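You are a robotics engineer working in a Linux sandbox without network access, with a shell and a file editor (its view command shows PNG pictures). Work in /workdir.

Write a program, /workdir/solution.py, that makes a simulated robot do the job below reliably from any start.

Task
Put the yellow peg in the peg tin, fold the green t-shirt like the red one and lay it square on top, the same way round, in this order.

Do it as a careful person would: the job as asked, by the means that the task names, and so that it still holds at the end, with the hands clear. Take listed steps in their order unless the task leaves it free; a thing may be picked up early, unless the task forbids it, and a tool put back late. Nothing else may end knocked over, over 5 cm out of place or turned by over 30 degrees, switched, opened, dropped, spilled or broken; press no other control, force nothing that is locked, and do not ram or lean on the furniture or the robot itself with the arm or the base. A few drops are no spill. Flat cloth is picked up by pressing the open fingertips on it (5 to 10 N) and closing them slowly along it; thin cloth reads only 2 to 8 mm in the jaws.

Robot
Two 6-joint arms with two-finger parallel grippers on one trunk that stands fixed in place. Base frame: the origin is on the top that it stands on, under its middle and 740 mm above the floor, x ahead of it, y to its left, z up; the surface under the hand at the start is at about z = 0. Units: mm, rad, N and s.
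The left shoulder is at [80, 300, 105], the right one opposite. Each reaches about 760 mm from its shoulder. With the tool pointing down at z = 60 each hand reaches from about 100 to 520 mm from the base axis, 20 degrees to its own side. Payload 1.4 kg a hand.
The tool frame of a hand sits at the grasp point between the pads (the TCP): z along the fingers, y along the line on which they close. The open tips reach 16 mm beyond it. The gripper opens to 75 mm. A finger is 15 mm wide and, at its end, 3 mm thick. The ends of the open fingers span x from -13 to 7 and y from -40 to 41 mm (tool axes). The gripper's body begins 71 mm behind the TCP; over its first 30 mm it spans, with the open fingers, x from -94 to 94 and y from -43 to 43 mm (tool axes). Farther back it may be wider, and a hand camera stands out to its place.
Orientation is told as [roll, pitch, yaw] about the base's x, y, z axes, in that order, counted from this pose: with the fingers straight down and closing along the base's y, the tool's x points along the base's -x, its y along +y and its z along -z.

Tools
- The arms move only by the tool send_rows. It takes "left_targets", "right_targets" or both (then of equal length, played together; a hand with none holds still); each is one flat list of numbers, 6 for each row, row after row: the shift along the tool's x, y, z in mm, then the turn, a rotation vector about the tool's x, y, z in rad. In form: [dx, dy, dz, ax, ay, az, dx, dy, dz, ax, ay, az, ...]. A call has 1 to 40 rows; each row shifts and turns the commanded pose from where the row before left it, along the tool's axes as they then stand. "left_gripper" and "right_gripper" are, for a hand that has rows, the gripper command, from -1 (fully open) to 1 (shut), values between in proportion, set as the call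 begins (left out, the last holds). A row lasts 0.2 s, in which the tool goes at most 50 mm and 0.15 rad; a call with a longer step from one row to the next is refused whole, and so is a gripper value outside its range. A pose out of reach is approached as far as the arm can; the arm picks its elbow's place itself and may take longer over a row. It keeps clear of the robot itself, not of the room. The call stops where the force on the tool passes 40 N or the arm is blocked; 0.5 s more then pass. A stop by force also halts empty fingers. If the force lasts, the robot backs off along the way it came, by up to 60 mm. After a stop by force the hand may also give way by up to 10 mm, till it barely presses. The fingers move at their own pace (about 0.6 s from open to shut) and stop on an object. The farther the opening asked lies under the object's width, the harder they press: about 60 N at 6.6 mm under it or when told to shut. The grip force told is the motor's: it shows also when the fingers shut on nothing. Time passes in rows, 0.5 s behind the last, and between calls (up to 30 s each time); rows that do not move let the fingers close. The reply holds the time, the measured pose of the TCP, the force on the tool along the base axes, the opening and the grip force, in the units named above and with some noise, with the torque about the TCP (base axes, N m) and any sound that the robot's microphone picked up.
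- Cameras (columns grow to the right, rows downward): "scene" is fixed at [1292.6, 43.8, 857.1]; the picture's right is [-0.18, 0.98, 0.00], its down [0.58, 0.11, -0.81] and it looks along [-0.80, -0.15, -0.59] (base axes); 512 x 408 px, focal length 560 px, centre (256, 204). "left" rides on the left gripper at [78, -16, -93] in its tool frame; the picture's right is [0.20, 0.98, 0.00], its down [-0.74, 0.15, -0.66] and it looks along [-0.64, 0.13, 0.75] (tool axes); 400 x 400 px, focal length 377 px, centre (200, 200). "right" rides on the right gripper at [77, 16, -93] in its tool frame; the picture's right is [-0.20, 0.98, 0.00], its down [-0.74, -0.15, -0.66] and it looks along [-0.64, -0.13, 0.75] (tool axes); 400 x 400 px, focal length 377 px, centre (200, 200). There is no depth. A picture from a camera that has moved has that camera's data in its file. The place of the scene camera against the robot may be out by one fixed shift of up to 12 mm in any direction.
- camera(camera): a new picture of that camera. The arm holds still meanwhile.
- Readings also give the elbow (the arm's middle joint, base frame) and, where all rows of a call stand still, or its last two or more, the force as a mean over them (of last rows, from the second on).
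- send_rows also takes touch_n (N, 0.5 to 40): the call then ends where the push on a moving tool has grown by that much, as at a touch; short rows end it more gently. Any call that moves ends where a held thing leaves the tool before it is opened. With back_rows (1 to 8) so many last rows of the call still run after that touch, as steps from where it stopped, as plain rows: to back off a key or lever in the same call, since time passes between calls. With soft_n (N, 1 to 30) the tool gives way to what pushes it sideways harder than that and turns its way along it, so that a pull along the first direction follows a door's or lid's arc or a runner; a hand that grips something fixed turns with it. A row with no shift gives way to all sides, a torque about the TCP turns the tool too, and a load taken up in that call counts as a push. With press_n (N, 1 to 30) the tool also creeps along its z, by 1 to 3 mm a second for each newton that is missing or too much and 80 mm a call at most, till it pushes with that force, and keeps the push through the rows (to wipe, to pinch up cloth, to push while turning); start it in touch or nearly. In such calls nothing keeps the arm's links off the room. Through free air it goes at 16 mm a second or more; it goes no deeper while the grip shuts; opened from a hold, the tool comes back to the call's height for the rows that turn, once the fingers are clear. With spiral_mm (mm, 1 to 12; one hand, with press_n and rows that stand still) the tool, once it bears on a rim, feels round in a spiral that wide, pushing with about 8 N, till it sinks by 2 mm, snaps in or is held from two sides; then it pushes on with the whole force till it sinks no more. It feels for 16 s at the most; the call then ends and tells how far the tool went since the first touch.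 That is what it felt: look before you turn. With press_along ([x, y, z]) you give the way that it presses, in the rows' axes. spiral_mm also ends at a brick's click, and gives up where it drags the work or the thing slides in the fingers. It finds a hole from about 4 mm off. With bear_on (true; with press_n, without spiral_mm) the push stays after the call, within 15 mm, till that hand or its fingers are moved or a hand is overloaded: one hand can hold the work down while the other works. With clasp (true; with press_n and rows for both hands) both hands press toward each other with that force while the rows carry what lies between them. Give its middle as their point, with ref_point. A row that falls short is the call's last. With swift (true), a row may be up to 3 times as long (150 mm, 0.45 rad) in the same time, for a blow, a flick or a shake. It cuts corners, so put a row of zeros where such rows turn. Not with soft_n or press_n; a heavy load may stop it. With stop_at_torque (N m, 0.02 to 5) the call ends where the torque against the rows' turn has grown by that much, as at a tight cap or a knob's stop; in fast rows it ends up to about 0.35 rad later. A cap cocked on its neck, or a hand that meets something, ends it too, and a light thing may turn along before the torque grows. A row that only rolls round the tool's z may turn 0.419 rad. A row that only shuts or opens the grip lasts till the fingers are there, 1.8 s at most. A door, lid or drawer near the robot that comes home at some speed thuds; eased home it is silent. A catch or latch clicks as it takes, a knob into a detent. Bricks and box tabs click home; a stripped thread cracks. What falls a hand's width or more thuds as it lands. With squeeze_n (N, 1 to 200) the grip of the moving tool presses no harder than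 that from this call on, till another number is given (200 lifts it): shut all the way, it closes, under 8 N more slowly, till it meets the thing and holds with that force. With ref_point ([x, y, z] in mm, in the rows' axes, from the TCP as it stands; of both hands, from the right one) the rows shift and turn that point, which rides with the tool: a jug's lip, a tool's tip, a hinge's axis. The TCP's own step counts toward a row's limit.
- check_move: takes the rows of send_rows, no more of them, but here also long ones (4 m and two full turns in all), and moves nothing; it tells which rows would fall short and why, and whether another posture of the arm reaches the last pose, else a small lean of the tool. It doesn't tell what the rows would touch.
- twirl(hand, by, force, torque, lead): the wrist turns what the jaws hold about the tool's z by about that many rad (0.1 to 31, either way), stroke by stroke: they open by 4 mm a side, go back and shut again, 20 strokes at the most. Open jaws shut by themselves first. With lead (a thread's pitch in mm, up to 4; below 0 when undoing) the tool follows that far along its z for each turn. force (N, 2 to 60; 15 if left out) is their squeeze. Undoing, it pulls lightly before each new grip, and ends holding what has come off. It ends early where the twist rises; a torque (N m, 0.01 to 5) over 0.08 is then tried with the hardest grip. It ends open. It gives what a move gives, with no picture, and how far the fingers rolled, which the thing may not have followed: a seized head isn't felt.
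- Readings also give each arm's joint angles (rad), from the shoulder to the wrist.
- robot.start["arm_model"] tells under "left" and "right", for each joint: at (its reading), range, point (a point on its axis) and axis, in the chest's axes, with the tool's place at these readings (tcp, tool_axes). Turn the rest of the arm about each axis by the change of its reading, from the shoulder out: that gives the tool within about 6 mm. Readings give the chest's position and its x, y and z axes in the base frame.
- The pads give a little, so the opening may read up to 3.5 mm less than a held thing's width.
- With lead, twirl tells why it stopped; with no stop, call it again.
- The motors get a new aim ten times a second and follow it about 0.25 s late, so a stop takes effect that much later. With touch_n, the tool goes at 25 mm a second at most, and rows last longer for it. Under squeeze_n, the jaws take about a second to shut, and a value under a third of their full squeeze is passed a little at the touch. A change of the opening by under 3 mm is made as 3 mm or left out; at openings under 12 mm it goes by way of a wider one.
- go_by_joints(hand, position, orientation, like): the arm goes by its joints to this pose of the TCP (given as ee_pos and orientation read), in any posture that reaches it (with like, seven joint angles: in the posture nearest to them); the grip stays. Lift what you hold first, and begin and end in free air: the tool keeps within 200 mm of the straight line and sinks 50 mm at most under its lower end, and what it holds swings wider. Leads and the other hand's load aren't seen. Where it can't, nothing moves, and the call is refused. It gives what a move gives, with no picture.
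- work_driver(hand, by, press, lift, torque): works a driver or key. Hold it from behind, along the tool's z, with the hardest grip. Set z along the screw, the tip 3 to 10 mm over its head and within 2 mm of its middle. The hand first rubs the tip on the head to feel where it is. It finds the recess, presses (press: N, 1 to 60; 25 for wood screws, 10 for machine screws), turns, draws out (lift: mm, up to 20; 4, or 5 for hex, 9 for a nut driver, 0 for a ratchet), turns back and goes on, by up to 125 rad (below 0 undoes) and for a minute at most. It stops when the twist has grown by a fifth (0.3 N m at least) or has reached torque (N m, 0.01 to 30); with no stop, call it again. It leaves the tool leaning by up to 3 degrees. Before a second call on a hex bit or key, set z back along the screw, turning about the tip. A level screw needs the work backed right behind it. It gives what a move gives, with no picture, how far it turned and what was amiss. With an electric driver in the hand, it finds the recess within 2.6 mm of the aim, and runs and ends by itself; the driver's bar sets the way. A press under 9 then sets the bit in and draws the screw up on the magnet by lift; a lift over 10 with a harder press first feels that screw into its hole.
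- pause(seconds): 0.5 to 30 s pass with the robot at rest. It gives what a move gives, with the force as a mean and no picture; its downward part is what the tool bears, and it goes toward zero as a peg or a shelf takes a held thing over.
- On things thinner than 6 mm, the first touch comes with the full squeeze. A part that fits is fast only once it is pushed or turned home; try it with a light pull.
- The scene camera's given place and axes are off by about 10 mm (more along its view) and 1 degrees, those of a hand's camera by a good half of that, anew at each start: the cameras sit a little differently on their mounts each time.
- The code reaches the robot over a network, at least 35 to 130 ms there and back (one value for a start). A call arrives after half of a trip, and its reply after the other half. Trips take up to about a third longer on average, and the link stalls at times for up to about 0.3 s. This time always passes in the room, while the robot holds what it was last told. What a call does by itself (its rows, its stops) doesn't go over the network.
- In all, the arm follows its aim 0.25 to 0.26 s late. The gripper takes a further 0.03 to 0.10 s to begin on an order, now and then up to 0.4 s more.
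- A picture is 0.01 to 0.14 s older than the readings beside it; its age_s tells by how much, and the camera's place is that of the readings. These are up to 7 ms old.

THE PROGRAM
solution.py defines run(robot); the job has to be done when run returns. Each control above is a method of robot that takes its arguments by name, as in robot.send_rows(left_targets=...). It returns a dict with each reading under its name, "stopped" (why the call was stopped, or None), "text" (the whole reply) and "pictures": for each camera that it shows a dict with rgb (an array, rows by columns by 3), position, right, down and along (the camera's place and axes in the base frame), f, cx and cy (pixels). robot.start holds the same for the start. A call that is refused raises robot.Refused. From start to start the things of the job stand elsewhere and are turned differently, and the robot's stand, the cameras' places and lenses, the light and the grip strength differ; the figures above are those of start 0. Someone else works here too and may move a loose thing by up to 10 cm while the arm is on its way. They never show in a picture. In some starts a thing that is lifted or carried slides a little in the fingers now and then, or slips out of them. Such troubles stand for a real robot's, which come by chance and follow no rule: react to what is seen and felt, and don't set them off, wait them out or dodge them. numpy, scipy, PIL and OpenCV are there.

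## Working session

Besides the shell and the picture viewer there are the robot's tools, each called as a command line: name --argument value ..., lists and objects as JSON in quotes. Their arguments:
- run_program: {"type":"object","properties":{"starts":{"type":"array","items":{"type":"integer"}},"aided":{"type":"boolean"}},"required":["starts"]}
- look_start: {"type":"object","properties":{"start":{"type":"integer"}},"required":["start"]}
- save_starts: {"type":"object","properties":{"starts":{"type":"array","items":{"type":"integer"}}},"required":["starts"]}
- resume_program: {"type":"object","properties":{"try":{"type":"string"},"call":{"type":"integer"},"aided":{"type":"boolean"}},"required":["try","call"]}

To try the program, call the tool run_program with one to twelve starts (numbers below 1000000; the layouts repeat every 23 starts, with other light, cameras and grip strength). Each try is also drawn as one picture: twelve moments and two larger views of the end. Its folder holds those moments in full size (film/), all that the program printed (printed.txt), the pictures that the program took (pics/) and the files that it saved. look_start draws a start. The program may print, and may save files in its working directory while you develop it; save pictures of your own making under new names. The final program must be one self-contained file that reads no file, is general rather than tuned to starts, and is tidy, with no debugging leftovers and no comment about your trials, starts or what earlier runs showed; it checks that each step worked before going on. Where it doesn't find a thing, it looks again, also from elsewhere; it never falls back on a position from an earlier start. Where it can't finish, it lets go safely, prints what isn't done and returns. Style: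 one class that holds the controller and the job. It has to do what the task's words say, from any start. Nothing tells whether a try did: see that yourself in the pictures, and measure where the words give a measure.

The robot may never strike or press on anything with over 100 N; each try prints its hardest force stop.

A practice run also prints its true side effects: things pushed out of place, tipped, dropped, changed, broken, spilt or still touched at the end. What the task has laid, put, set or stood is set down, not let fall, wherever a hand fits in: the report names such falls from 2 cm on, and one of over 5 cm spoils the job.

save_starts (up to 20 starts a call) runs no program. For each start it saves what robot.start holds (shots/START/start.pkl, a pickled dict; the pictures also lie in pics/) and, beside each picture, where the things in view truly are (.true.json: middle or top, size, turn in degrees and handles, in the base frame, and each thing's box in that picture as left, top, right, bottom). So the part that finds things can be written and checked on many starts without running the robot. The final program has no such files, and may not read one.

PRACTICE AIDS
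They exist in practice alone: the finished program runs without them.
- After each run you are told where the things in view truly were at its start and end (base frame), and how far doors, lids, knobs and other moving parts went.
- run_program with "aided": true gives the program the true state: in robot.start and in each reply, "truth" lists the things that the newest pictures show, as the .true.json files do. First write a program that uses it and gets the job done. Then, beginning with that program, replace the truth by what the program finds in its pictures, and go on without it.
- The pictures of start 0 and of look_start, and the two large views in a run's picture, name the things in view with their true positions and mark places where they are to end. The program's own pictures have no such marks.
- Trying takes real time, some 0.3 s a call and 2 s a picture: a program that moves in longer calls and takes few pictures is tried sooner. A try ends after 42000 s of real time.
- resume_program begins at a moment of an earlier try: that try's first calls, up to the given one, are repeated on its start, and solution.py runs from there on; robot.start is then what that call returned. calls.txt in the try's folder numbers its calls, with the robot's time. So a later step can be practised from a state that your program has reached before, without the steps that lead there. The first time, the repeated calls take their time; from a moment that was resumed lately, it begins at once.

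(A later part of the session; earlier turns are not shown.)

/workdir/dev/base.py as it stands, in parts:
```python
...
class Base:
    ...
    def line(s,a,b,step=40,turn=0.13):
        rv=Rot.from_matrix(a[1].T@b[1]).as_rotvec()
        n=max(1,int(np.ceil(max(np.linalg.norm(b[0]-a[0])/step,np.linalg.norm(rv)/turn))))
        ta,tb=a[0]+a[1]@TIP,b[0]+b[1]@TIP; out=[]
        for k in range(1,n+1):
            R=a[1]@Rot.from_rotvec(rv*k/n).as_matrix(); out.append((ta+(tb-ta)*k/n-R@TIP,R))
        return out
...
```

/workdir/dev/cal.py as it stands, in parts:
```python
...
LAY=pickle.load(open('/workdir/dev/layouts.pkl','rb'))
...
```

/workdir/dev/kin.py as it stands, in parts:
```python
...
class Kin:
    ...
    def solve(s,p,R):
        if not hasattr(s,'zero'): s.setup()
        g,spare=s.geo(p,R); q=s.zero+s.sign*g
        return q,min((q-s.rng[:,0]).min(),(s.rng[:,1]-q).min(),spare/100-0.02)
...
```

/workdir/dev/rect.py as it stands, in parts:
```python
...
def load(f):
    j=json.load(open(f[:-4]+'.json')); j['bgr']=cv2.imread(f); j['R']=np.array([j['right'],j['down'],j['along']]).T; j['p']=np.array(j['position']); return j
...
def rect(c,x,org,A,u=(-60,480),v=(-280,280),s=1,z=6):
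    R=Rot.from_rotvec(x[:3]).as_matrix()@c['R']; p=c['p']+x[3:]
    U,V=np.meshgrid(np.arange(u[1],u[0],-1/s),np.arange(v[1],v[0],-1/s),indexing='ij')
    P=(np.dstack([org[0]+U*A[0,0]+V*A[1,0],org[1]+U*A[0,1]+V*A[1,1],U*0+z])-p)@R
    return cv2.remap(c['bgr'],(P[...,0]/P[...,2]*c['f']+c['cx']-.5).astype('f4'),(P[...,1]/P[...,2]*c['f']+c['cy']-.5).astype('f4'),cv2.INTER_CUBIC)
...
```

View /workdir/view/t.png

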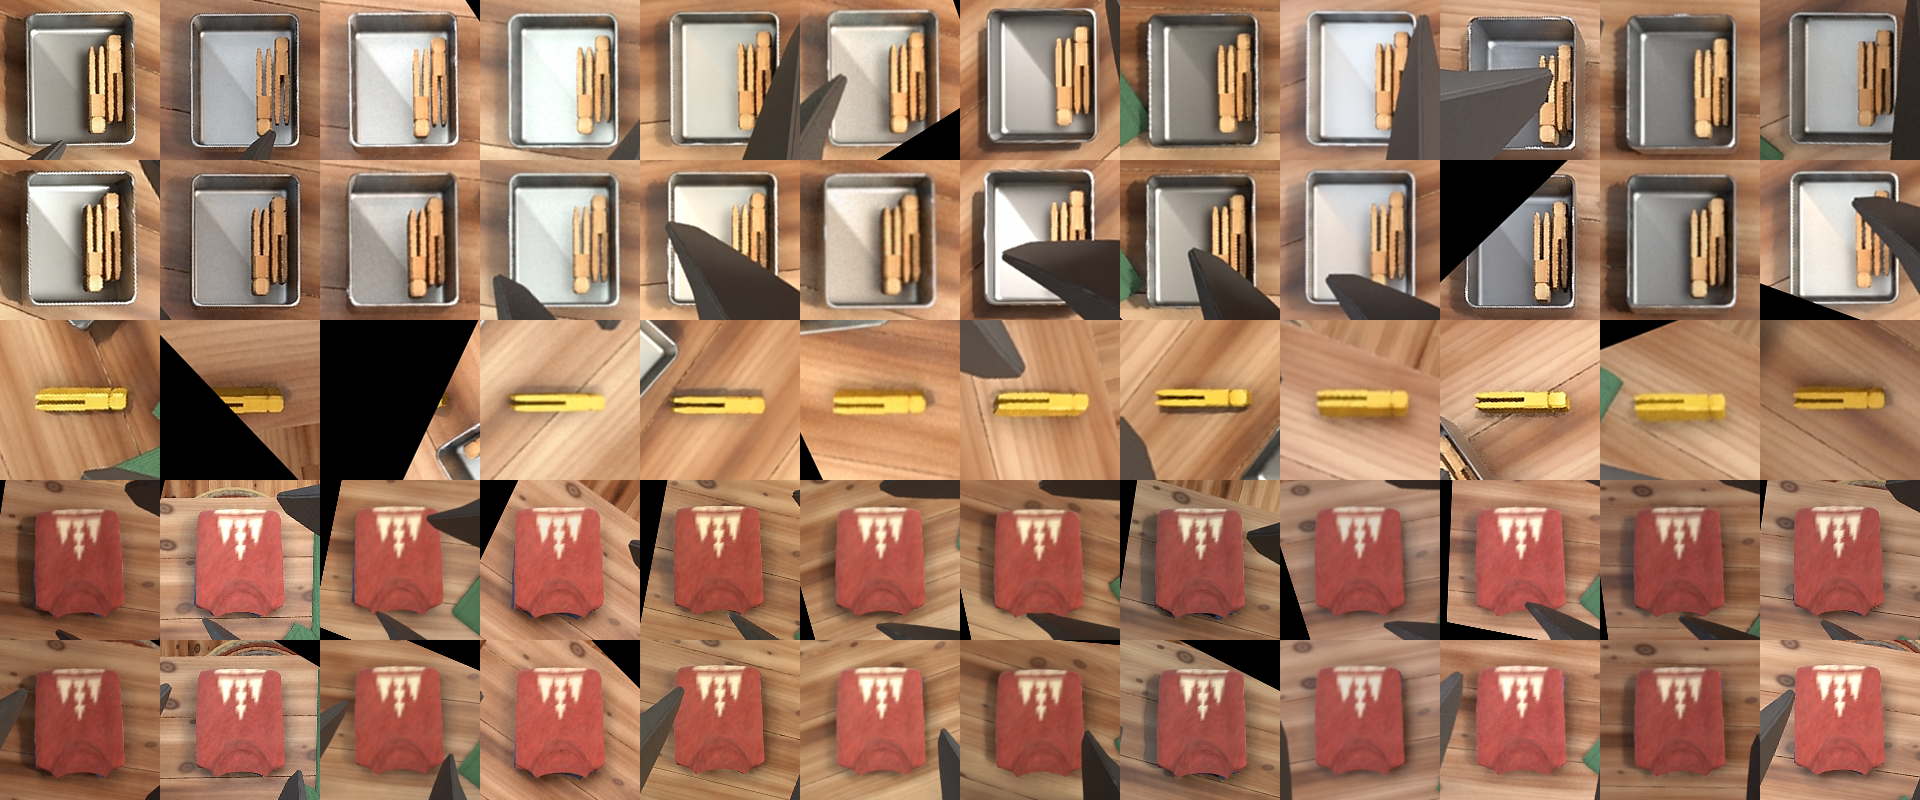

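```bash
cd /workdir; cat runs/010_start187/solution.py | head -60; head -32 runs/010_start187/out.txt | cut -c1-175; cat > /tmp/o.py <<'E'
import sys; sys.path.insert(0,'/workdir/dev')
from cal import *
O=pickle.load(open('/workdir/dev/prep.pkl','rb'))
for name,tags,z,box in(('green t-shirt',('rtop-1','ltop1'),3,(80,80)),('folded red t-shirt',('lpile-1','lpile1'),40,(20,70)),('peg tin',('rpeg','rpeg+'),20,(50,45)),('yellow peg',('rpeg','rpeg+'),12,(4,12)),('wood',('rpeg','lpile1','rtop-1'),0,0)):
    F=[]
    for n,V in O.items():
        for tag in tags:
            c={**V[tag],'bgr':cv2.GaussianBlur(cv2.imread(V[tag]['file']),(0,0),1)}
            if name=='wood':
                b=rect(c,np.zeros(6),[350,0],np.eye(2),(-250,300),(-470,650),.25,0).reshape(-1,3).astype(float); b=b[b[:,2]>1.15*b[:,1]]; b=b[b[:,2]*b[:,0]<1.6*b[:,1]**2]
            else:
                t=LAY[n%23][name]; a=np.radians(t.get('yaw',90)-90); b=rect(c,np.zeros(6),t['centre'],np.array([[np.cos(a),np.sin(a)],[-np.sin(a),np.cos(a)]]),(-box[0],box[0]),(0 if name=='peg tin' else -box[1],box[1]),1,z).reshape(-1,3).astype(float); b=b[b.sum(1)>0]
            if len(b)>20: l=np.log(b+4); F.append(np.percentile(np.c_[l[:,2]-l[:,1],l[:,2]-l[:,0],2*l[:,1]-l[:,0]-l[:,2],b[:,1]],[5,50,95],axis=0))
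    F=np.array(F); print(name,'  r/g r/b gg/rb G'); print(np.array([F[:,0].min(0),F[:,1].min(0),F[:,1].max(0),F[:,2].max(0)]).T.round(2).tolist())
st=pickle.load(open('/workdir/shots/3/start.pkl','rb')); K={h:Kin(st,h) for h in('left','right')}; X=[]
for d in glob.glob('/workdir/runs/022_*'):
    prev={}
    for e in pickle.load(open(d+'/log.pkl','rb')):
        for h in K:
            qc=K[h].solve(*e['cmd'][h])[0]
            if h in prev and abs(qc-prev[h]).max()>.01: X.append(np.r_[np.array(e['r'][h+'_joint angles'])[[0,1,3,4,5,6]]-qc,qc-prev[h],int(d[-3:])*2+(h=='left')])
            prev[h]=qc
X=np.array(X)
for j in range(6):
    ok=abs(X[:,6+j])>.05; s=np.sign(X[ok,6+j]); e=np.degrees(X[ok,j]); print(j,'mean',e.mean().round(2),'lag',(e*s).mean().round(2),'sd',e.std().round(2),(e-e.mean()-s*(e*s).mean()).std().round(2),'between',np.std([e[X[ok,12]==k].mean() for k in set(X[:,12])]).round(2))
E
python3 /tmp/o.py
```

```text
import sys; sys.path.insert(0,'/workdir/dev')
from base import *
F=94.5
def arc(a,b,peak,n=12,z0=14,z1=16):
    a,b=np.array(a,float),np.array(b,float); out=[]
    for t in np.linspace(0,np.pi,n+1)[1:]:
        w=(1-np.cos(t))/2; p=a+(b-a)*w; z=z0+(z1-z0)*w
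        out.append((p[0],p[1],z+(peak-z)*np.sin(t),w))
    return out
class J(Base):
    def reframe(s,i):
        g=s.thing('green t-shirt'); s.o=np.array(g['neck'][:2]); c=np.array(g['own_corners'])[1-i if i<2 else slice(0,2),:2]
        if i==2: c=c.mean(0)
        c=c-s.o; a=np.arctan2(c[1],c[0])+[1,-1,0][i]*np.arctan2(166.5,434.5)
        s.e=np.array([np.cos(a),np.sin(a)]); s.nv=np.array([-s.e[1],s.e[0]]); s.yaw=np.degrees(a); print('frame',s.o,round(s.yaw,1))
    def view(s,h,u=250,v=0):
        return s.jpath(h,s.view_q(h,s.W(u,v,0),35,SG[h]))
    def pinch(s,h,P,opening,depth,other=None):
        path=s.jpath(h,s.ik(h,P(60))); path+=s.line(path[-1],P(14),25); path+=s.line(path[-1],P(depth),12)
        s.play({h:path},{h:opening},'approach'); s.shot(h)
        s.play({h:[P(depth-0.2*i) for i in range(1,5)]},{h:0},'close')
    def side(s,h,k):
        sg=SG[h]; o='right' if sg>0 else 'left'
        a=(137,222) if k==2 else (139,226); op=40 if k==2 else 36
        b=(a[0]-17,2*F-a[1]+22); y0=-25 if k==3 else 0; tilt=35 if k==4 else 0
        P=lambda u,v,z,w=0: s.aim(h,s.W(u,sg*v,z),s.yaw+sg*y0*(1-2*w),-8,sg*tilt*w)
        s.pinch(h,lambda z:P(*a,z),op,-8)
        n={1:4,2:6}.get(k,9)
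        W=[P(*a,14)]+[P(*w) for w in arc(a,b,58,n=n)]
        s.play({h:W if n<9 else s.dense(h,W)},tag='arc',**({'swift':True} if n<9 else {})); s.shot(o)
        Q=lambda dv,z:P(b[0],b[1]-dv,z,1)
        W=[Q(3,17),Q(9,17)]+([Q(12,40),Q(14,70)] if k==5 else [Q(25,18),Q(45,22),Q(60,35),Q(65,70)])
        s.play({h:s.dense(h,W)},{h:18},'release')
        s.play({h:s.jpath(h,s.ik(h,pose([330,380*sg,130],0,-15)))},tag='away'); s.shot(o); s.gshow()
    def cross(s,kind,peak,n):
        h='left'
        a,b=((10,0),(425,0)) if kind=='B' else ((426,0),(12,0))
        P=lambda u,v,z,w=0: s.aim(h,s.W(u,v,z),s.yaw-90,-10 if kind=='B' else -30+20*w)
        s.pinch(h,lambda z:P(*a,z),40,-8 if kind=='B' else -12)
        W=[P(*a,16)]+[P(*w) for w in arc(a,b,peak,n=n,z1=24)]
        if n<9: s.play({h:s.dense(h,W,145,.44)},tag='arc',swift=True)
        else:
            s.play({h:s.dense(h,W[:n*2//3+1])},tag='arc'); s.shot('right','scene')
            s.play({h:s.dense(h,W[n*2//3+1:])},tag='arc')
        s.shot('right'); d=1 if kind=='B' else -0.3
        Q=lambda du,z:P(b[0]+d*du,0,z,1)
        s.play({h:s.dense(h,[Q(3,24),Q(9,24),Q(25,25),Q(40,35),Q(45,80)])},{h:18},'release')
        s.play({h:s.jpath(h,s.ik(h,pose([330,380,130],0,-15)))},tag='away'); s.shot('right','scene'); s.gshow()
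    def carry(s,kind,tilt):
        h='left'; d=1 if kind=='B' else -1; u=217-d*3+d*8
        g=s.thing('green t-shirt'); print(g)
        P=lambda du,z: s.aim(h,s.W(u+d*du,0,z),s.yaw-90,-8,0)
        def P(du,z,t=tilt):
            R=Rot.from_rotvec(np.r_[s.nv,0]*np.radians(-d*t)).as_matrix()@rpy(np.radians([0,-8,s.yaw-90])); e=np.degrees(Rot.from_matrix(R@R0).as_euler('xyz'))
            return s.aim(h,s.W(u+d*du,0,z),e[2],e[1],e[0])
        up=25*np.sin(np.radians(tilt))
        s.pinch(h,lambda z:P(0,z+up),50,-8); s.shot('right')
        s.play({h:s.dense(h,[P(0,30),P(15,70,0),P(50,140,0),P(90,210,0),P(110,270,0)])},tag='lift'); s.shot('right','scene')
        r=s.red; a=np.radians(r['yaw']-90); e=np.array([np.cos(a),np.sin(a),0]); c=np.r_[r['centre'][:2],0]
        t0=s.W(u+d*110,0,270); t1=c-e*135+[0,0,275]; y0=s.yaw-90; y1=r['yaw']
#1 t=6.0 w=25 view right tip [224.2 -80.3 395.5] err [ 0.8  4.1 -2.4] [ 0.3  1.  -0.1] F [1.6, 0.4, 0.5] gap 75.1 
   shirt [[532.0, 208.0, 2.0], [523.0, -125.0, 2.0], [174.0, -201.0, 3.0], [189.0, 303.0, 2.0]] neck [93.0, 54.0, 2.0] top 8.0 open 1.0
#3 t=8.4 w=90 approach left tip [239.3 270.4   4.5] err [ 2.9 -1.5 12.5] [-0.3 -0.3 -0.2] F [-1.5, 0.6, 14.5] gap 40.0 
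#5 t=14.6 w=572 close left tip [240.1 273.8   4.6] err [ 3.6  1.7 13.4] [ 0.5 -0.7  0. ] F [1.1, -0.9, 15.1] gap 3.4 
#6 t=16.6 w=712 arc left tip [212.   44.3  15.5] err [-0.5  4.7 -0.4] [ 0.3  0.5 -0.1] F [-0.5, 3.0, 0.7] gap 3.2 
#8 t=18.4 w=809 release left tip [209.7 -25.1  71.3] err [-1.   0.5  1.4] [-0.6  0.3 -0.2] F [-2.2, 5.7, -2.2] gap 18.4 
#9 t=21.1 w=821 away left tip [332.1 380.6 128.8] err [ 2.2  0.5 -1.2] [0.1 0.4 0.3] F [0.4, 0.1, 0.4] gap 18.4 
   shirt [[524.0, 97.0, 7.0], [510.0, -110.0, 2.0], [166.0, -176.0, 1.0], [176.0, 16.0, 19.0]] neck [93.0, 80.0, 2.0] top 22.0 open 0.78
frame [93. 80.] -3.5
#11 t=26.7 w=843 down right tip [ 300.  -250.4  133.7] err [-0.1 -0.3  3.6] [-0.5 -0.3  0.4] F [1.8, 1.8, 3.2] gap 75.1 
#12 t=30.1 w=855 view left tip [210.3 110.4 378.1] err [ 6.2  0.9 -3.9] [ 0.7 -0.2  0.3] F [-0.2, -0.3, -3.4] gap 18.4 
#14 t=32.3 w=885 approach right tip [ 217.5 -147.2    2.5] err [ 1.4  2.6 10.5] [ 0.9 -0.1  0.2] F [-0.6, -1.1, 9.9] gap 39.8 
#16 t=34.9 w=1017 close right tip [ 220.  -137.6    2.4] err [ 3.8 11.5 11.2] [ 3.4 -0.3  0.2] F [-1.9, -1.4, 11.3] gap 3.2 
#17 t=36.9 w=1127 arc right tip [214.1  82.4  21.1] err [ 0.7 -1.2  5.2] [0.2 0.3 0.1] F [-3.2, -7.0, -0.3] gap 3.2 
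#19 t=38.8 w=1203 release right tip [219.3 146.3  68. ] err [ 2.  -2.1 -1.9] [-0.2  0.5 -0.1] F [-3.3, -8.9, -3.8] gap 18.2 
#20 t=42.6 w=1216 away right tip [ 329.9 -379.9  131.2] err [0.  0.2 1.2] [-0.4  0.6 -0.4] F [4.5, -1.8, 3.7] gap 18.2 
   shirt [[519.0, 91.0, 8.0], [509.0, 1.0, 7.0], [179.0, 120.0, 26.0], [178.0, 28.0, 21.0]] neck [91.0, 63.0, 2.0] top 26.0 open 0.51
frame [91. 63.] -2.3
#22 t=46.0 w=1227 down left tip [301.1 327.1 134.3] err [ 0.9 -2.8  4.2] [-0.4 -0.7  0.2] F [0.8, 0.0, 1.9] gap 18.4 
#23 t=51.6 w=1244 view right tip [221.6 -95.6 366.5] err [-0.1  0.9 -3.2] [ 0.2  0.5 -0.4] F [2.0, -0.9, -4.3] gap 18.2 
#25 t=55.4 w=1281 approach left tip [100.3  61.8  10. ] err [-0.7 -0.6 18. ] [-0.6  0.   0.4] F [-0.8, -1.4, 17.0] gap 40.1 
#27 t=61.6 w=1518 close left tip [111.6  59.5   9.8] err [ 9.7 -2.8 18.5] [-1.  -3.4  0.3] F [0.4, 0.8, 16.4] gap 2.3 
#28 t=63.6 w=1604 arc left tip [513.8  42.   32.2] err [-2.  -3.8  8.1] [-0.4 -0.5  0.4] F [-9.5, 4.8, -2.4] gap 2.2 
#30 t=65.2 w=1671 release left tip [558.3  42.5  73.3] err [-2.2 -1.8 -6.6] [0.4 0.7 0.4] F [4.8, -3.5, 1.2] gap 18.2 
#31 t=68.2 w=1684 away left tip [333.2 378.2 129.5] err [ 3.1 -1.7 -0.5] [-0.1 -0.1 -0.7] F [5.0, 1.1, 2.7] gap 18.2 
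   shirt [[524.0, 92.0, 8.0], [515.0, 1.0, 7.0], [357.0, 94.0, 9.0], [417.0, 4.0, 21.0]] neck [487.0, 47.0, 11.0] top 66.0 open 0.25
{'name': 'green t-shirt', 'centre': [407.0, 51.0, 16.0], 'corners': [[327.0, -25.0, 23.0], [518.0, -39.0, 11.0], [523.0, 146.0, 2.0], [328.0, 146.0, 14.0]], 'top_z': 66.0, 'ow
#34 t=72.0 w=1737 approach left tip [316.2  53.3   9.7] err [ 3.1 -0.6 13.3] [-0.9 -0.7  0.5] F [-1.1, -1.3, 10.1] gap 50.2 
#36 t=74.0 w=1863 close left tip [324.2  49.2  11.3] err [10.6 -4.5 15.5] [-1.5 -2.9  0.1] F [0.4, -0.3, 6.8] gap 3.4 
#38 t=76.5 w=1967 lift left tip [421.9  46.9 271.9] err [-0.8 -2.8  1.9] [-0.1  0.3  0.3] F [-1.0, 0.1, -1.9] gap 3.4 
#41 t=82.2 w=2110 turn left tip [313.4 428.6 274.6] err [ 0.4  0.3 -0.4] [ 0.3  0.5 -1. ] F [0.9, -1.1, 0.7] gap 3.2 
#44 t=85.1 w=2171 lay left tip [542.3 486.   60.7] err [-2.8 -0.2  8.7] [ 0.  -0.7 -0.7] F [-2.4, -0.9, 1.0] gap 3.2 
green t-shirt   r/g r/b gg/rb G
[[-0.4, -0.39, -0.29, -0.09], [-0.13, -0.11, 0.07, 0.13], [0.31, 0.58, 0.7, 0.73], [66.0, 93.0, 158.0, 162.0]]
folded red t-shirt   r/g r/b gg/rb G
[[0.49, 0.69, 0.81, 0.85], [0.63, 0.79, 0.97, 1.02], [-0.71, -0.66, -0.55, -0.3], [56.0, 62.0, 101.0, 129.0]]
peg tin   r/g r/b gg/rb G
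[[-0.04, -0.02, 0.08, 0.17], [-0.07, -0.03, 0.18, 0.31], [-0.08, -0.04, 0.05, 0.07], [51.0, 80.0, 254.0, 255.0]]
yellow peg   r/g r/b gg/rb G
[[0.06, 0.1, 0.27, 0.41], [0.7, 0.79, 1.26, 1.9], [0.41, 0.57, 0.82, 1.19], [63.0, 149.0, 215.0, 237.0]]
wood   r/g r/b gg/rb G
[[0.14, 0.22, 0.35, 0.48], [0.19, 0.43, 0.67, 1.1], [-0.23, -0.06, 0.07, 0.11], [20.0, 86.0, 161.0, 210.0]]
0 mean 0.06 lag -0.31 sd 0.46 0.35 between 0.18
1 mean -0.03 lag -0.52 sd 0.66 0.41 between 0.14
2 mean 0.09 lag -0.6 sd 0.79 0.51 between 0.16
3 mean -0.1 lag -0.45 sd 0.65 0.46 between 0.22
4 mean -0.05 lag -0.51 sd 0.6 0.32 between 0.18
5 mean -0.06 lag -0.45 sd 0.54 0.31 between 0.12
```

```bash
cd /workdir; python3 - <<'E'
import pickle,numpy as np,glob
a=np.radians(14); A=np.array([[np.cos(a),-np.sin(a)],[np.sin(a),np.cos(a)]])
for r in('019','020'):
  for e in pickle.load(open(f'runs/{r}_start187/log.pkl','rb')):
    if e['tag'] in('shot right','shot left') and e['n']>57:
        g=[t for t in e['r']['truth'] if 'green' in t['name']][0]; f=lambda P:((np.array(P)[...,:2]-[444,461])@A).round().astype(int).tolist()
        print(r,e['n'],'c',f(g['centre']),'neck',f(g['neck']),'hem',f(g['own_corners'][:2]),'corners',f(g['corners']))
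D=pickle.load(open(glob.glob('runs/*/coll.pkl')[0],'rb')); print([d[1] for d in D if 'short' not in d[1]][:1],[d[1] for d in D if 'short' in d[1]][:1])
print(pickle.load(open('shots/3/start.pkl','rb')).keys())
E
cat > /tmp/o.py <<'E'
import sys; sys.path.insert(0,'/workdir/dev')
from cal import *
O=pickle.load(open('/workdir/dev/prep.pkl','rb')); acc=0
for n,V in O.items():
  for tag in('lpile-1','lpile1'):
    t=LAY[n%23]['folded red t-shirt']; a=np.radians(t['yaw']-90); c={**V[tag],'bgr':cv2.imread(V[tag]['file'])}
    acc=acc+rect(c,np.zeros(6),t['centre'],np.array([[np.cos(a),np.sin(a)],[-np.sin(a),np.cos(a)]]),(-125,125),(-125,125),2,36)/24
im=acc.astype('u1')
for k in range(50,500,50): cv2.line(im,(k,0),(k,500),(255,255,0)); cv2.line(im,(0,k),(500,k),(255,255,0))
f=lambda p:cv2.resize(cv2.imread('/workdir/runs/'+p),(500,500))
cv2.imwrite('/workdir/view/t.png',np.hstack([im,f('010_start187/pics/032_right.png'),f('010_start187/pics/020_right.png'),f('010_start164/pics/032_right.png')]))
E
python3 /tmp/o.py
```

```text
019 58 c [1, -229] neck [-110, -231] hem [[-98, -267], [-87, -183]] corners [[-111, -150], [-105, -315], [91, -320], [93, -146]]
019 62 c [3, -229] neck [-108, -232] hem [[-97, -268], [-86, -183]] corners [[-109, -150], [-104, -316], [95, -319], [97, -145]]
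019 64 c [3, -223] neck [-107, -224] hem [[-95, -266], [-84, -180]] corners [[-105, -142], [-92, -321], [96, -311], [91, -137]]
019 65 c [3, -223] neck [-107, -224] hem [[-95, -266], [-84, -180]] corners [[-105, -142], [-92, -321], [96, -311], [91, -137]]
019 67 c [7, -138] neck [-92, -140] hem [[-83, -165], [-70, -109]] corners [[-98, -88], [-77, -212], [106, -181], [61, -66]]
019 70 c [10, -90] neck [-86, -84] hem [[-80, -117], [-68, -56]] corners [[-98, -35], [-74, -164], [106, -147], [66, -16]]
019 73 c [11, -68] neck [-95, -74] hem [[-81, -111], [-73, -33]] corners [[-98, 4], [-78, -157], [110, -134], [80, 19]]
019 76 c [10, -8] neck [-98, -9] hem [[-85, -55], [-76, 32]] corners [[-99, 76], [-82, -101], [96, -96], [92, 75]]
019 80 c [10, -8] neck [-98, -10] hem [[-85, -56], [-77, 33]] corners [[-100, 78], [-85, -99], [101, -96], [95, 76]]
020 58 c [1, -229] neck [-110, -231] hem [[-98, -267], [-87, -183]] corners [[-111, -150], [-105, -315], [91, -320], [93, -146]]
020 63 c [3, -224] neck [-105, -220] hem [[-98, -259], [-81, -175]] corners [[-97, -139], [-97, -315], [93, -315], [92, -140]]
020 65 c [-1, -24] neck [-94, -12] hem [[-97, -43], [-73, 6]] corners [[-112, 9], [-90, -94], [92, -68], [52, 55]]
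020 68 c [2, 36] neck [-105, 37] hem [[-97, -6], [-79, 79]] corners [[-96, 116], [-93, -64], [97, -45], [78, 127]]
020 72 c [1, 39] neck [-106, 38] hem [[-97, -6], [-81, 79]] corners [[-101, 123], [-93, -64], [97, -45], [79, 128]]
['every row is in reach'] ["left hand would fall short: row 4 (row 4: the arm would meet the robot's body; short by 23.0 mm and 0.122 rad; another posture of the arm reaches the last pose)"]
dict_keys(['stopped', 'text', 'time', 'left_ee_pos', 'left_orientation', 'left_contact_force', 'left_ft_torque', 'left_finger_gap', 'left_gripper_force', 'left_joint angles', 'left_elbow', 'right_ee_pos', 'right_orientation', 'right_contact_force', 'right_ft_torque', 'right_finger_gap', 'right_gripper_force', 'right_joint angles', 'right_elbow', 'chest position', 'chest axes', 'pictures', 'arm_model'])[ WARN:0@1.198] global loadsave.cpp:275 findDecoder imread_('/workdir/runs/010_start164/pics/032_right.png'): can't open/read file: check file path/integrity
Traceback (most recent call last):
  File "/tmp/o.py", line 11, in <module>
    cv2.imwrite('/workdir/view/t.png',np.hstack([im,f('010_start187/pics/032_right.png'),f('010_start187/pics/020_right.png'),f('010_start164/pics/032_right.png')]))
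                                                                                                                              ~^^^^^^^^^^^^^^^^^^^^^^^^^^^^^^^^^^^
  File "/tmp/o.py", line 10, in <lambda>
    f=lambda p:cv2.resize(cv2.imread('/workdir/runs/'+p),(500,500))
               ~~~~~~~~~~^^^^^^^^^^^^^^^^^^^^^^^^^^^^^^^^^^^^^^^^^^
cv2.error: OpenCV(4.12.0) /io/opencv/modules/imgproc/src/resize.cpp:4208: error: (-215:Assertion failed) !ssize.empty() in function 'resize'
```

View /workdir/view/t.png

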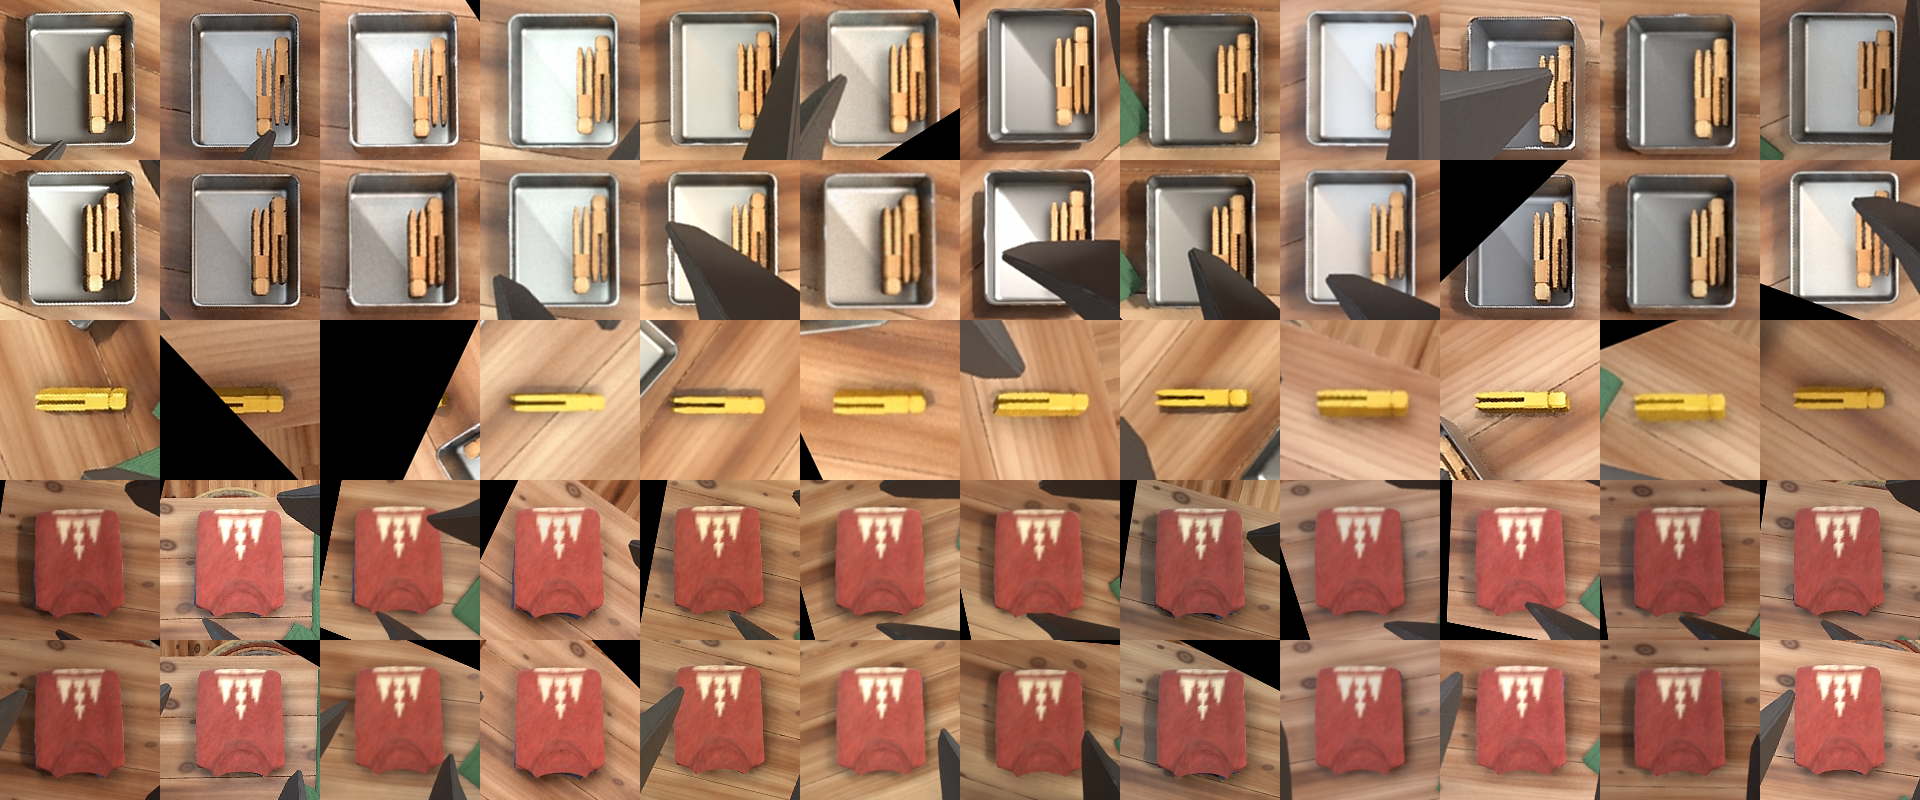

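```bash
cd /workdir; ls; ls dev; wc -l dev/*.py; cat dev/kin.py; cat dev/base.py
```

```text
dev
pics
runs
shots
solution.py
start0
view
__pycache__
base.py
cal.pkl
cal.py
cal2.pkl
cal2.py
cal3.pkl
cal3.py
cal4.py
cal5.py
cal6.py
cal7.py
coll.pkl
coll.py
exp_drag.py
exp_fold.py
fake.py
fk.sh
kin.py
lay.py
layouts.pkl
lin.pkl
m2.py
mont.py
outline.py
prep.pkl
prep.py
rect.py
stiff.py
strip.py
tile.py
views.py
  123 dev/base.py
   25 dev/cal.py
   28 dev/cal2.py
   31 dev/cal3.py
   15 dev/cal4.py
   52 dev/cal5.py
   37 dev/cal6.py
   32 dev/cal7.py
   42 dev/coll.py
   50 dev/exp_drag.py
   51 dev/exp_fold.py
   40 dev/fake.py
   61 dev/kin.py
   14 dev/lay.py
   14 dev/m2.py
    8 dev/mont.py
   14 dev/outline.py
    7 dev/prep.py
   50 dev/rect.py
   11 dev/stiff.py
   10 dev/strip.py
    9 dev/tile.py
   25 dev/views.py
  749 total
import numpy as np,pickle
from scipy.spatial.transform import Rotation as Rot
R0=np.diag([-1.,1,-1])
def rpy(o): return Rot.from_euler('xyz',o).as_matrix()@R0
def rotm(a,t):
    x,y,z=a; K=np.array([[0,-z,y],[z,0,-x],[-y,x,0]])
    return np.eye(3)+np.sin(t)*K+(1-np.cos(t))*K@K
class Kin:
    def __init__(s,start,side):
        m=start['arm_model'][side]; J=[0,1,3,4,5,6]
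        c=np.array(start['chest position'])
        s.at=np.array(m['at'])[J]; s.rng=np.array(m['range'])[J]
        s.pt=np.array(m['point'])[J]+c; a=np.array(m['axis'])[J]; s.ax=a/np.linalg.norm(a,axis=1)[:,None]
        s.tcp=np.array(m['tcp'])+c; s.R=Rot.from_matrix(np.array(m['tool_axes']).T).as_matrix()
    def fk(s,q,full=False):
        R=np.eye(3);t=np.zeros(3);P=[];A=[]
        for i in range(6):
            P.append(R@s.pt[i]+t);A.append(R@s.ax[i])
            r=rotm(s.ax[i],q[i]-s.at[i]); t=t+R@(s.pt[i]-r@s.pt[i]); R=R@r
        if full: return R@s.tcp+t,R@s.R,np.array(P),np.array(A)
        return R@s.tcp+t,R@s.R
    def setup(s):
        P,A=s.pt,s.ax
        s.W=P[4]+A[4]*((P[5]-P[4])@A[4])
        s.off=s.R.T@(s.tcp-s.W); s.r0=np.linalg.norm((P[1]-P[0])[:2])
        s.L=[np.linalg.norm(a-b) for a,b in((P[2],P[1]),(P[3],P[2]),(s.W,P[3]))]
        s.sign=np.array([np.sign(A[0][2]),1,1,1,np.sign(A[4]@-s.R[:,0]),np.sign(A[5]@-s.R[:,2])])
        s.zero=s.at-s.sign*s.geo(s.tcp,s.R)[0]
    def geo(s,p,R):
        W=p-R@s.off; d=W-s.pt[0]; az=np.arctan2(d[1],d[0])
        M=rotm((0,0,1),-az)@R@R0
        pitch,lean,roll=np.arctan2(M[0,2],M[2,2]),-np.arcsin(np.clip(M[1,2],-1,1)),np.arctan2(M[1,0],M[1,1])
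        x=np.hypot(d[0],d[1])-s.r0+s.L[2]*np.sin(pitch); z=W[2]-s.pt[1][2]+s.L[2]*np.cos(pitch)
        D=np.hypot(x,z); a,b=s.L[:2]
        bend=np.arccos(np.clip((D*D-a*a-b*b)/(2*a*b),-1,1))
        up=np.arctan2(x,z)-np.arctan2(b*np.sin(bend),a+b*np.cos(bend))
        return np.array([az,up,bend,pitch-up-bend,lean,roll]),a+b-D
    def solve(s,p,R):
        if not hasattr(s,'zero'): s.setup()
        g,spare=s.geo(p,R); q=s.zero+s.sign*g
        return q,min((q-s.rng[:,0]).min(),(s.rng[:,1]-q).min(),spare/100-0.02)
    def ik(s,p,R,q=None,margin=0.03):
        q,m=s.solve(p,R); return q,max(0,margin-m)*1000
    def ik_(s,p,R,q=None,margin=0.03,n=60):
        q=s.at.copy() if q is None else q.copy()
        for _ in range(n):
            pp,RR,P,A=s.fk(q,True)
            e=np.r_[p-pp,200*Rot.from_matrix(R@RR.T).as_rotvec()]
            if np.linalg.norm(e)<0.3: break
            Jm=np.vstack([np.cross(A,pp-P).T,200*A.T])
            d=np.linalg.solve(Jm.T@Jm+100*np.eye(6),Jm.T@e); d*=min(1,0.4/np.abs(d).max())
            q=np.clip(q+d,s.rng[:,0]+margin,s.rng[:,1]-margin)
        return q,np.linalg.norm(e)
if __name__=='__main__':
    st=pickle.load(open('/workdir/shots/0/start.pkl','rb'))
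    k=Kin(st,'left')
    for pitch in (20,0,-15,-30,-45,-60,-90):
        print('pitch',pitch)
        for z in (10,60,120,200,280,360,450):
            ok=[r for r in range(0,800,10) if k.ik(np.array([60+r,300,z]),rpy([0,np.radians(pitch),0]))[1]<1]
            print('  z',z,(ok[0],ok[-1],len(ok)*10) if ok else None)
import os,sys,time,pickle,numpy as np
from scipy.spatial.transform import Rotation as Rot
from scipy.optimize import minimize
from kin import Kin,rpy,R0
SIDES=('left','right'); SG={'left':1,'right':-1}
TIP=np.array([-3.,0,16])
def pose(tip,yaw=0,pitch=0,roll=0):
    R=rpy(np.radians([roll,pitch,yaw])); return np.array(tip,float)-R@TIP,R
def gcmd(gap): return float(np.clip(1-gap/37.5,-1,1))
class Base:
    strict=True
    def __init__(s,robot,src=None):
        if 'fake' not in os.getcwd(): sys.stdout=open('out.txt','w',buffering=1)
        s.robot=robot; s.r=robot.start; s.log=[]; s.t0=time.time(); s.n=0
        s.kin={h:Kin(s.r if 'arm_model' in s.r and not src else pickle.load(open('/workdir/shots/3/start.pkl','rb')),h) for h in SIDES}
        if src:
            e=[e for e in pickle.load(open('/workdir/runs/'+src[0]+'/log.pkl','rb')) if e.get('n')==src[1]] or [pickle.load(open('/workdir/runs/'+src[0]+'/log.pkl','rb'))[src[1]-1]]
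            s.r={**e[0]['r'],**s.r}; s.n=src[1]
        s.cmd={h:s.meas(h) for h in SIDES}
        for i in range(1000):
            try: os.mkdir(f'/tmp/variant/{i}'); s.variant=i; break
            except FileExistsError: pass
            except FileNotFoundError: s.variant=0; break
        print('variant',s.variant,time.strftime('%X'))
        s.cp={'left':np.array([78,-16,-93.]),'right':np.array([77,16,-93.])}
        s.cR={'left':np.array([[.2034,.9791,0],[-.7372,.1532,-.658],[-.6443,.1338,.753]]).T,'right':np.array([[-.2034,.9791,0],[-.7372,-.1532,-.658],[-.6443,-.1338,.753]]).T}
        s.truth=s.r.get('truth')
        s.start=int(__import__('re').search(r'start(\d+)',os.getcwd()).group(1))
    def meas(s,h): return np.array(s.r[h+'_ee_pos']),rpy(s.r[h+'_orientation'])
    def tip(s,h): p,R=s.meas(h); return p+R@TIP
    def q(s,h): return np.array(s.r[h+'_joint angles'])[[0,1,3,4,5,6]]
    def thing(s,name):
        tr=s.truth
        if isinstance(tr,dict): tr=tr.get('things',tr)
        for t in tr:
            if t['name']==name: return t
    def note(s,tag):
        s.log.append(dict(n=s.n,tag=tag,cmd=dict(s.cmd),r={k:v for k,v in s.r.items() if k not in('pictures','arm_model')},wall=time.time()-s.t0))
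        pickle.dump(s.log,open('log.pkl','wb'))
    def play(s,paths,gap={},tag='',**o):
        n=max(len(p) for p in paths.values())
        for a in range(0,n,40):
            kw=dict(o)
            for h,P in paths.items():
                P=list(P)+[P[-1]]*(n-len(P)); rows=[]; p,R=s.cmd[h]
                for pp,RR in P[a:a+40]:
                    rows+=list(R.T@(pp-p))+list(Rot.from_matrix(R.T@RR).as_rotvec()); p,R=pp,RR
                s.cmd[h]=(p,R); kw[h+'_targets']=[float(v) for v in rows]
                if h in gap and a==0: kw[h+'_gripper']=gcmd(gap[h])
            s.r=s.robot.send_rows(**kw); s.n+=1; s.note(tag)
            if s.r['stopped'] or 'out of reach' in s.r['text']:
                print('!!',s.r['stopped'],[l for l in s.r['text'].split('\n') if 'reach' in l])
                if s.strict: raise SystemExit
                for h in paths:
                    if np.linalg.norm(s.meas(h)[0]-s.cmd[h][0])>25: s.cmd[h]=s.meas(h)
            for h in paths:
                p,R=s.meas(h)
                print(f"#{s.n} t={s.r['time']} w={time.time()-s.t0:.0f} {tag} {h} tip",s.tip(h).round(1),'err',(p-s.cmd[h][0]).round(1),np.degrees(Rot.from_matrix(R@s.cmd[h][1].T).as_rotvec()).round(1),'F',s.r[h+'_contact_force'],'gap',s.r[h+'_finger_gap'],s.r['stopped'] or '',flush=True)
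    def line(s,a,b,step=40,turn=0.13):
        rv=Rot.from_matrix(a[1].T@b[1]).as_rotvec()
        n=max(1,int(np.ceil(max(np.linalg.norm(b[0]-a[0])/step,np.linalg.norm(rv)/turn))))
        ta,tb=a[0]+a[1]@TIP,b[0]+b[1]@TIP; out=[]
        for k in range(1,n+1):
            R=a[1]@Rot.from_rotvec(rv*k/n).as_matrix(); out.append((ta+(tb-ta)*k/n-R@TIP,R))
        return out
    def through(s,h,poses,step=40,turn=0.13):
        out=[];a=s.cmd[h]
        for b in poses: out+=s.line(a,b,step,turn); a=b
        return out
    def jpath(s,h,q1,step=46,turn=0.14):
        k=s.kin[h]; q0=k.ik(*s.cmd[h],s.q(h),margin=0)[0]
        for n in range(1,200):
            P=[s.cmd[h]]+[k.fk(q0+(q1-q0)*i/n) for i in range(1,n+1)]
            if all(np.linalg.norm(a[0]-b[0])<step and Rot.from_matrix(a[1].T@b[1]).magnitude()<turn for a,b in zip(P,P[1:])): return P[1:]
    def ik(s,h,P):
        k=s.kin[h]; q,e=k.ik(*P,margin=0.04)
        return q if e<1 else None
    def view_q(s,h,tgt,maxang=20,rollsign=None):
        k=s.kin[h]; sg=SG[h]; best=None
        def f(q):
            p,R=k.fk(q); c=p+R@s.cp[h]; d=R@s.cR[h]@np.array([0,-0.15,1]); d/=np.linalg.norm(d)
            v=np.array(tgt)-c; n=np.linalg.norm(v)
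            return -c[2]+30000*np.sum((v/n-d)**2)+2*max(0,np.degrees(np.arccos(-v[2]/n))-maxang)**2
        az=np.arctan2(tgt[1]-300*sg,tgt[0]-60)
        rs=rollsign or 1
        q0=np.array([-sg*az-0.45*rs,-0.2,1.3,1.45,1.57-0.6*rs,2.0*rs])
        r=minimize(f,q0,bounds=[(a+.08,b-.08) for a,b in k.rng],method='L-BFGS-B',options=dict(maxiter=60))
        return r.x
    def shot(s,*cams):
        for c in cams:
            r=s.robot.camera(camera=c); s.n+=1; s.r={**s.r,**r}; s.note('shot '+c)
            if 'truth' in r: s.truth=r['truth']
    def gshow(s):
        g=s.thing('green t-shirt')
        if g: print('   shirt',g['own_corners'],'neck',g['neck'],'top',g['top_z'],'open',g.get('lies_open'))
    def frame(s):
        g=s.thing('green t-shirt'); c=np.array(g['own_corners'])[:,:2]; s.o=np.array(g['neck'][:2])
        e=(c[0]+c[1])/2-s.o; s.e=e/np.linalg.norm(e); s.nv=np.array([-s.e[1],s.e[0]]); s.yaw=np.degrees(np.arctan2(e[1],e[0]))
    def W(s,u,v,z): return np.r_[s.o+u*s.e+v*s.nv,z]
    def aim(s,h,tip,yaw=0,pitch=0,roll=0,margin=0.08):
        """pose with the least extra outward lean that the arm can reach"""
        tip=np.array(tip,float); R=rpy(np.radians([roll,pitch,yaw])); d=tip[:2]-[60,300*SG[h]]; ax=np.array([d[1],-d[0],0])/np.linalg.norm(d)
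        best=None
        for t in np.radians(np.arange(0,80,1.0)):
            RR=Rot.from_rotvec(ax*t).as_matrix()@R; P=(tip-RR@TIP,RR); m=s.kin[h].solve(*P)[1]
            if m>margin: return P
            if best is None or m>best[0]: best=(m,P)
        print('no reach',h,tip,yaw,best[0]); return best[1]
    def dense(s,h,poses,step=48,turn=0.145): return s.through(h,poses,step,turn)
    def sync(s,*hs):
        for h in hs: s.cmd[h]=s.meas(h)
    def both(s,f,ts,step=48,turn=0.145):
        """paths of equal length for both hands through f(h,t)"""
        out={h:[] for h in SIDES}; a=dict(s.cmd)
        for t in ts:
            b={h:f(h,t) for h in SIDES}; n=max(len(s.line(a[h],b[h],step,turn)) for h in SIDES)
            for h in SIDES:
                rv=Rot.from_matrix(a[h][1].T@b[h][1]).as_rotvec()
                out[h]+=[(a[h][0]+(b[h][0]-a[h][0])*k/n,a[h][1]@Rot.from_rotvec(rv*k/n).as_matrix()) for k in range(1,n+1)]
            a=b
        return out
    def goto(s,h,P,gap=None,tag='go'):
        s.play({h:s.jpath(h,s.kin[h].solve(*P)[0])},{} if gap is None else {h:gap},tag)
```

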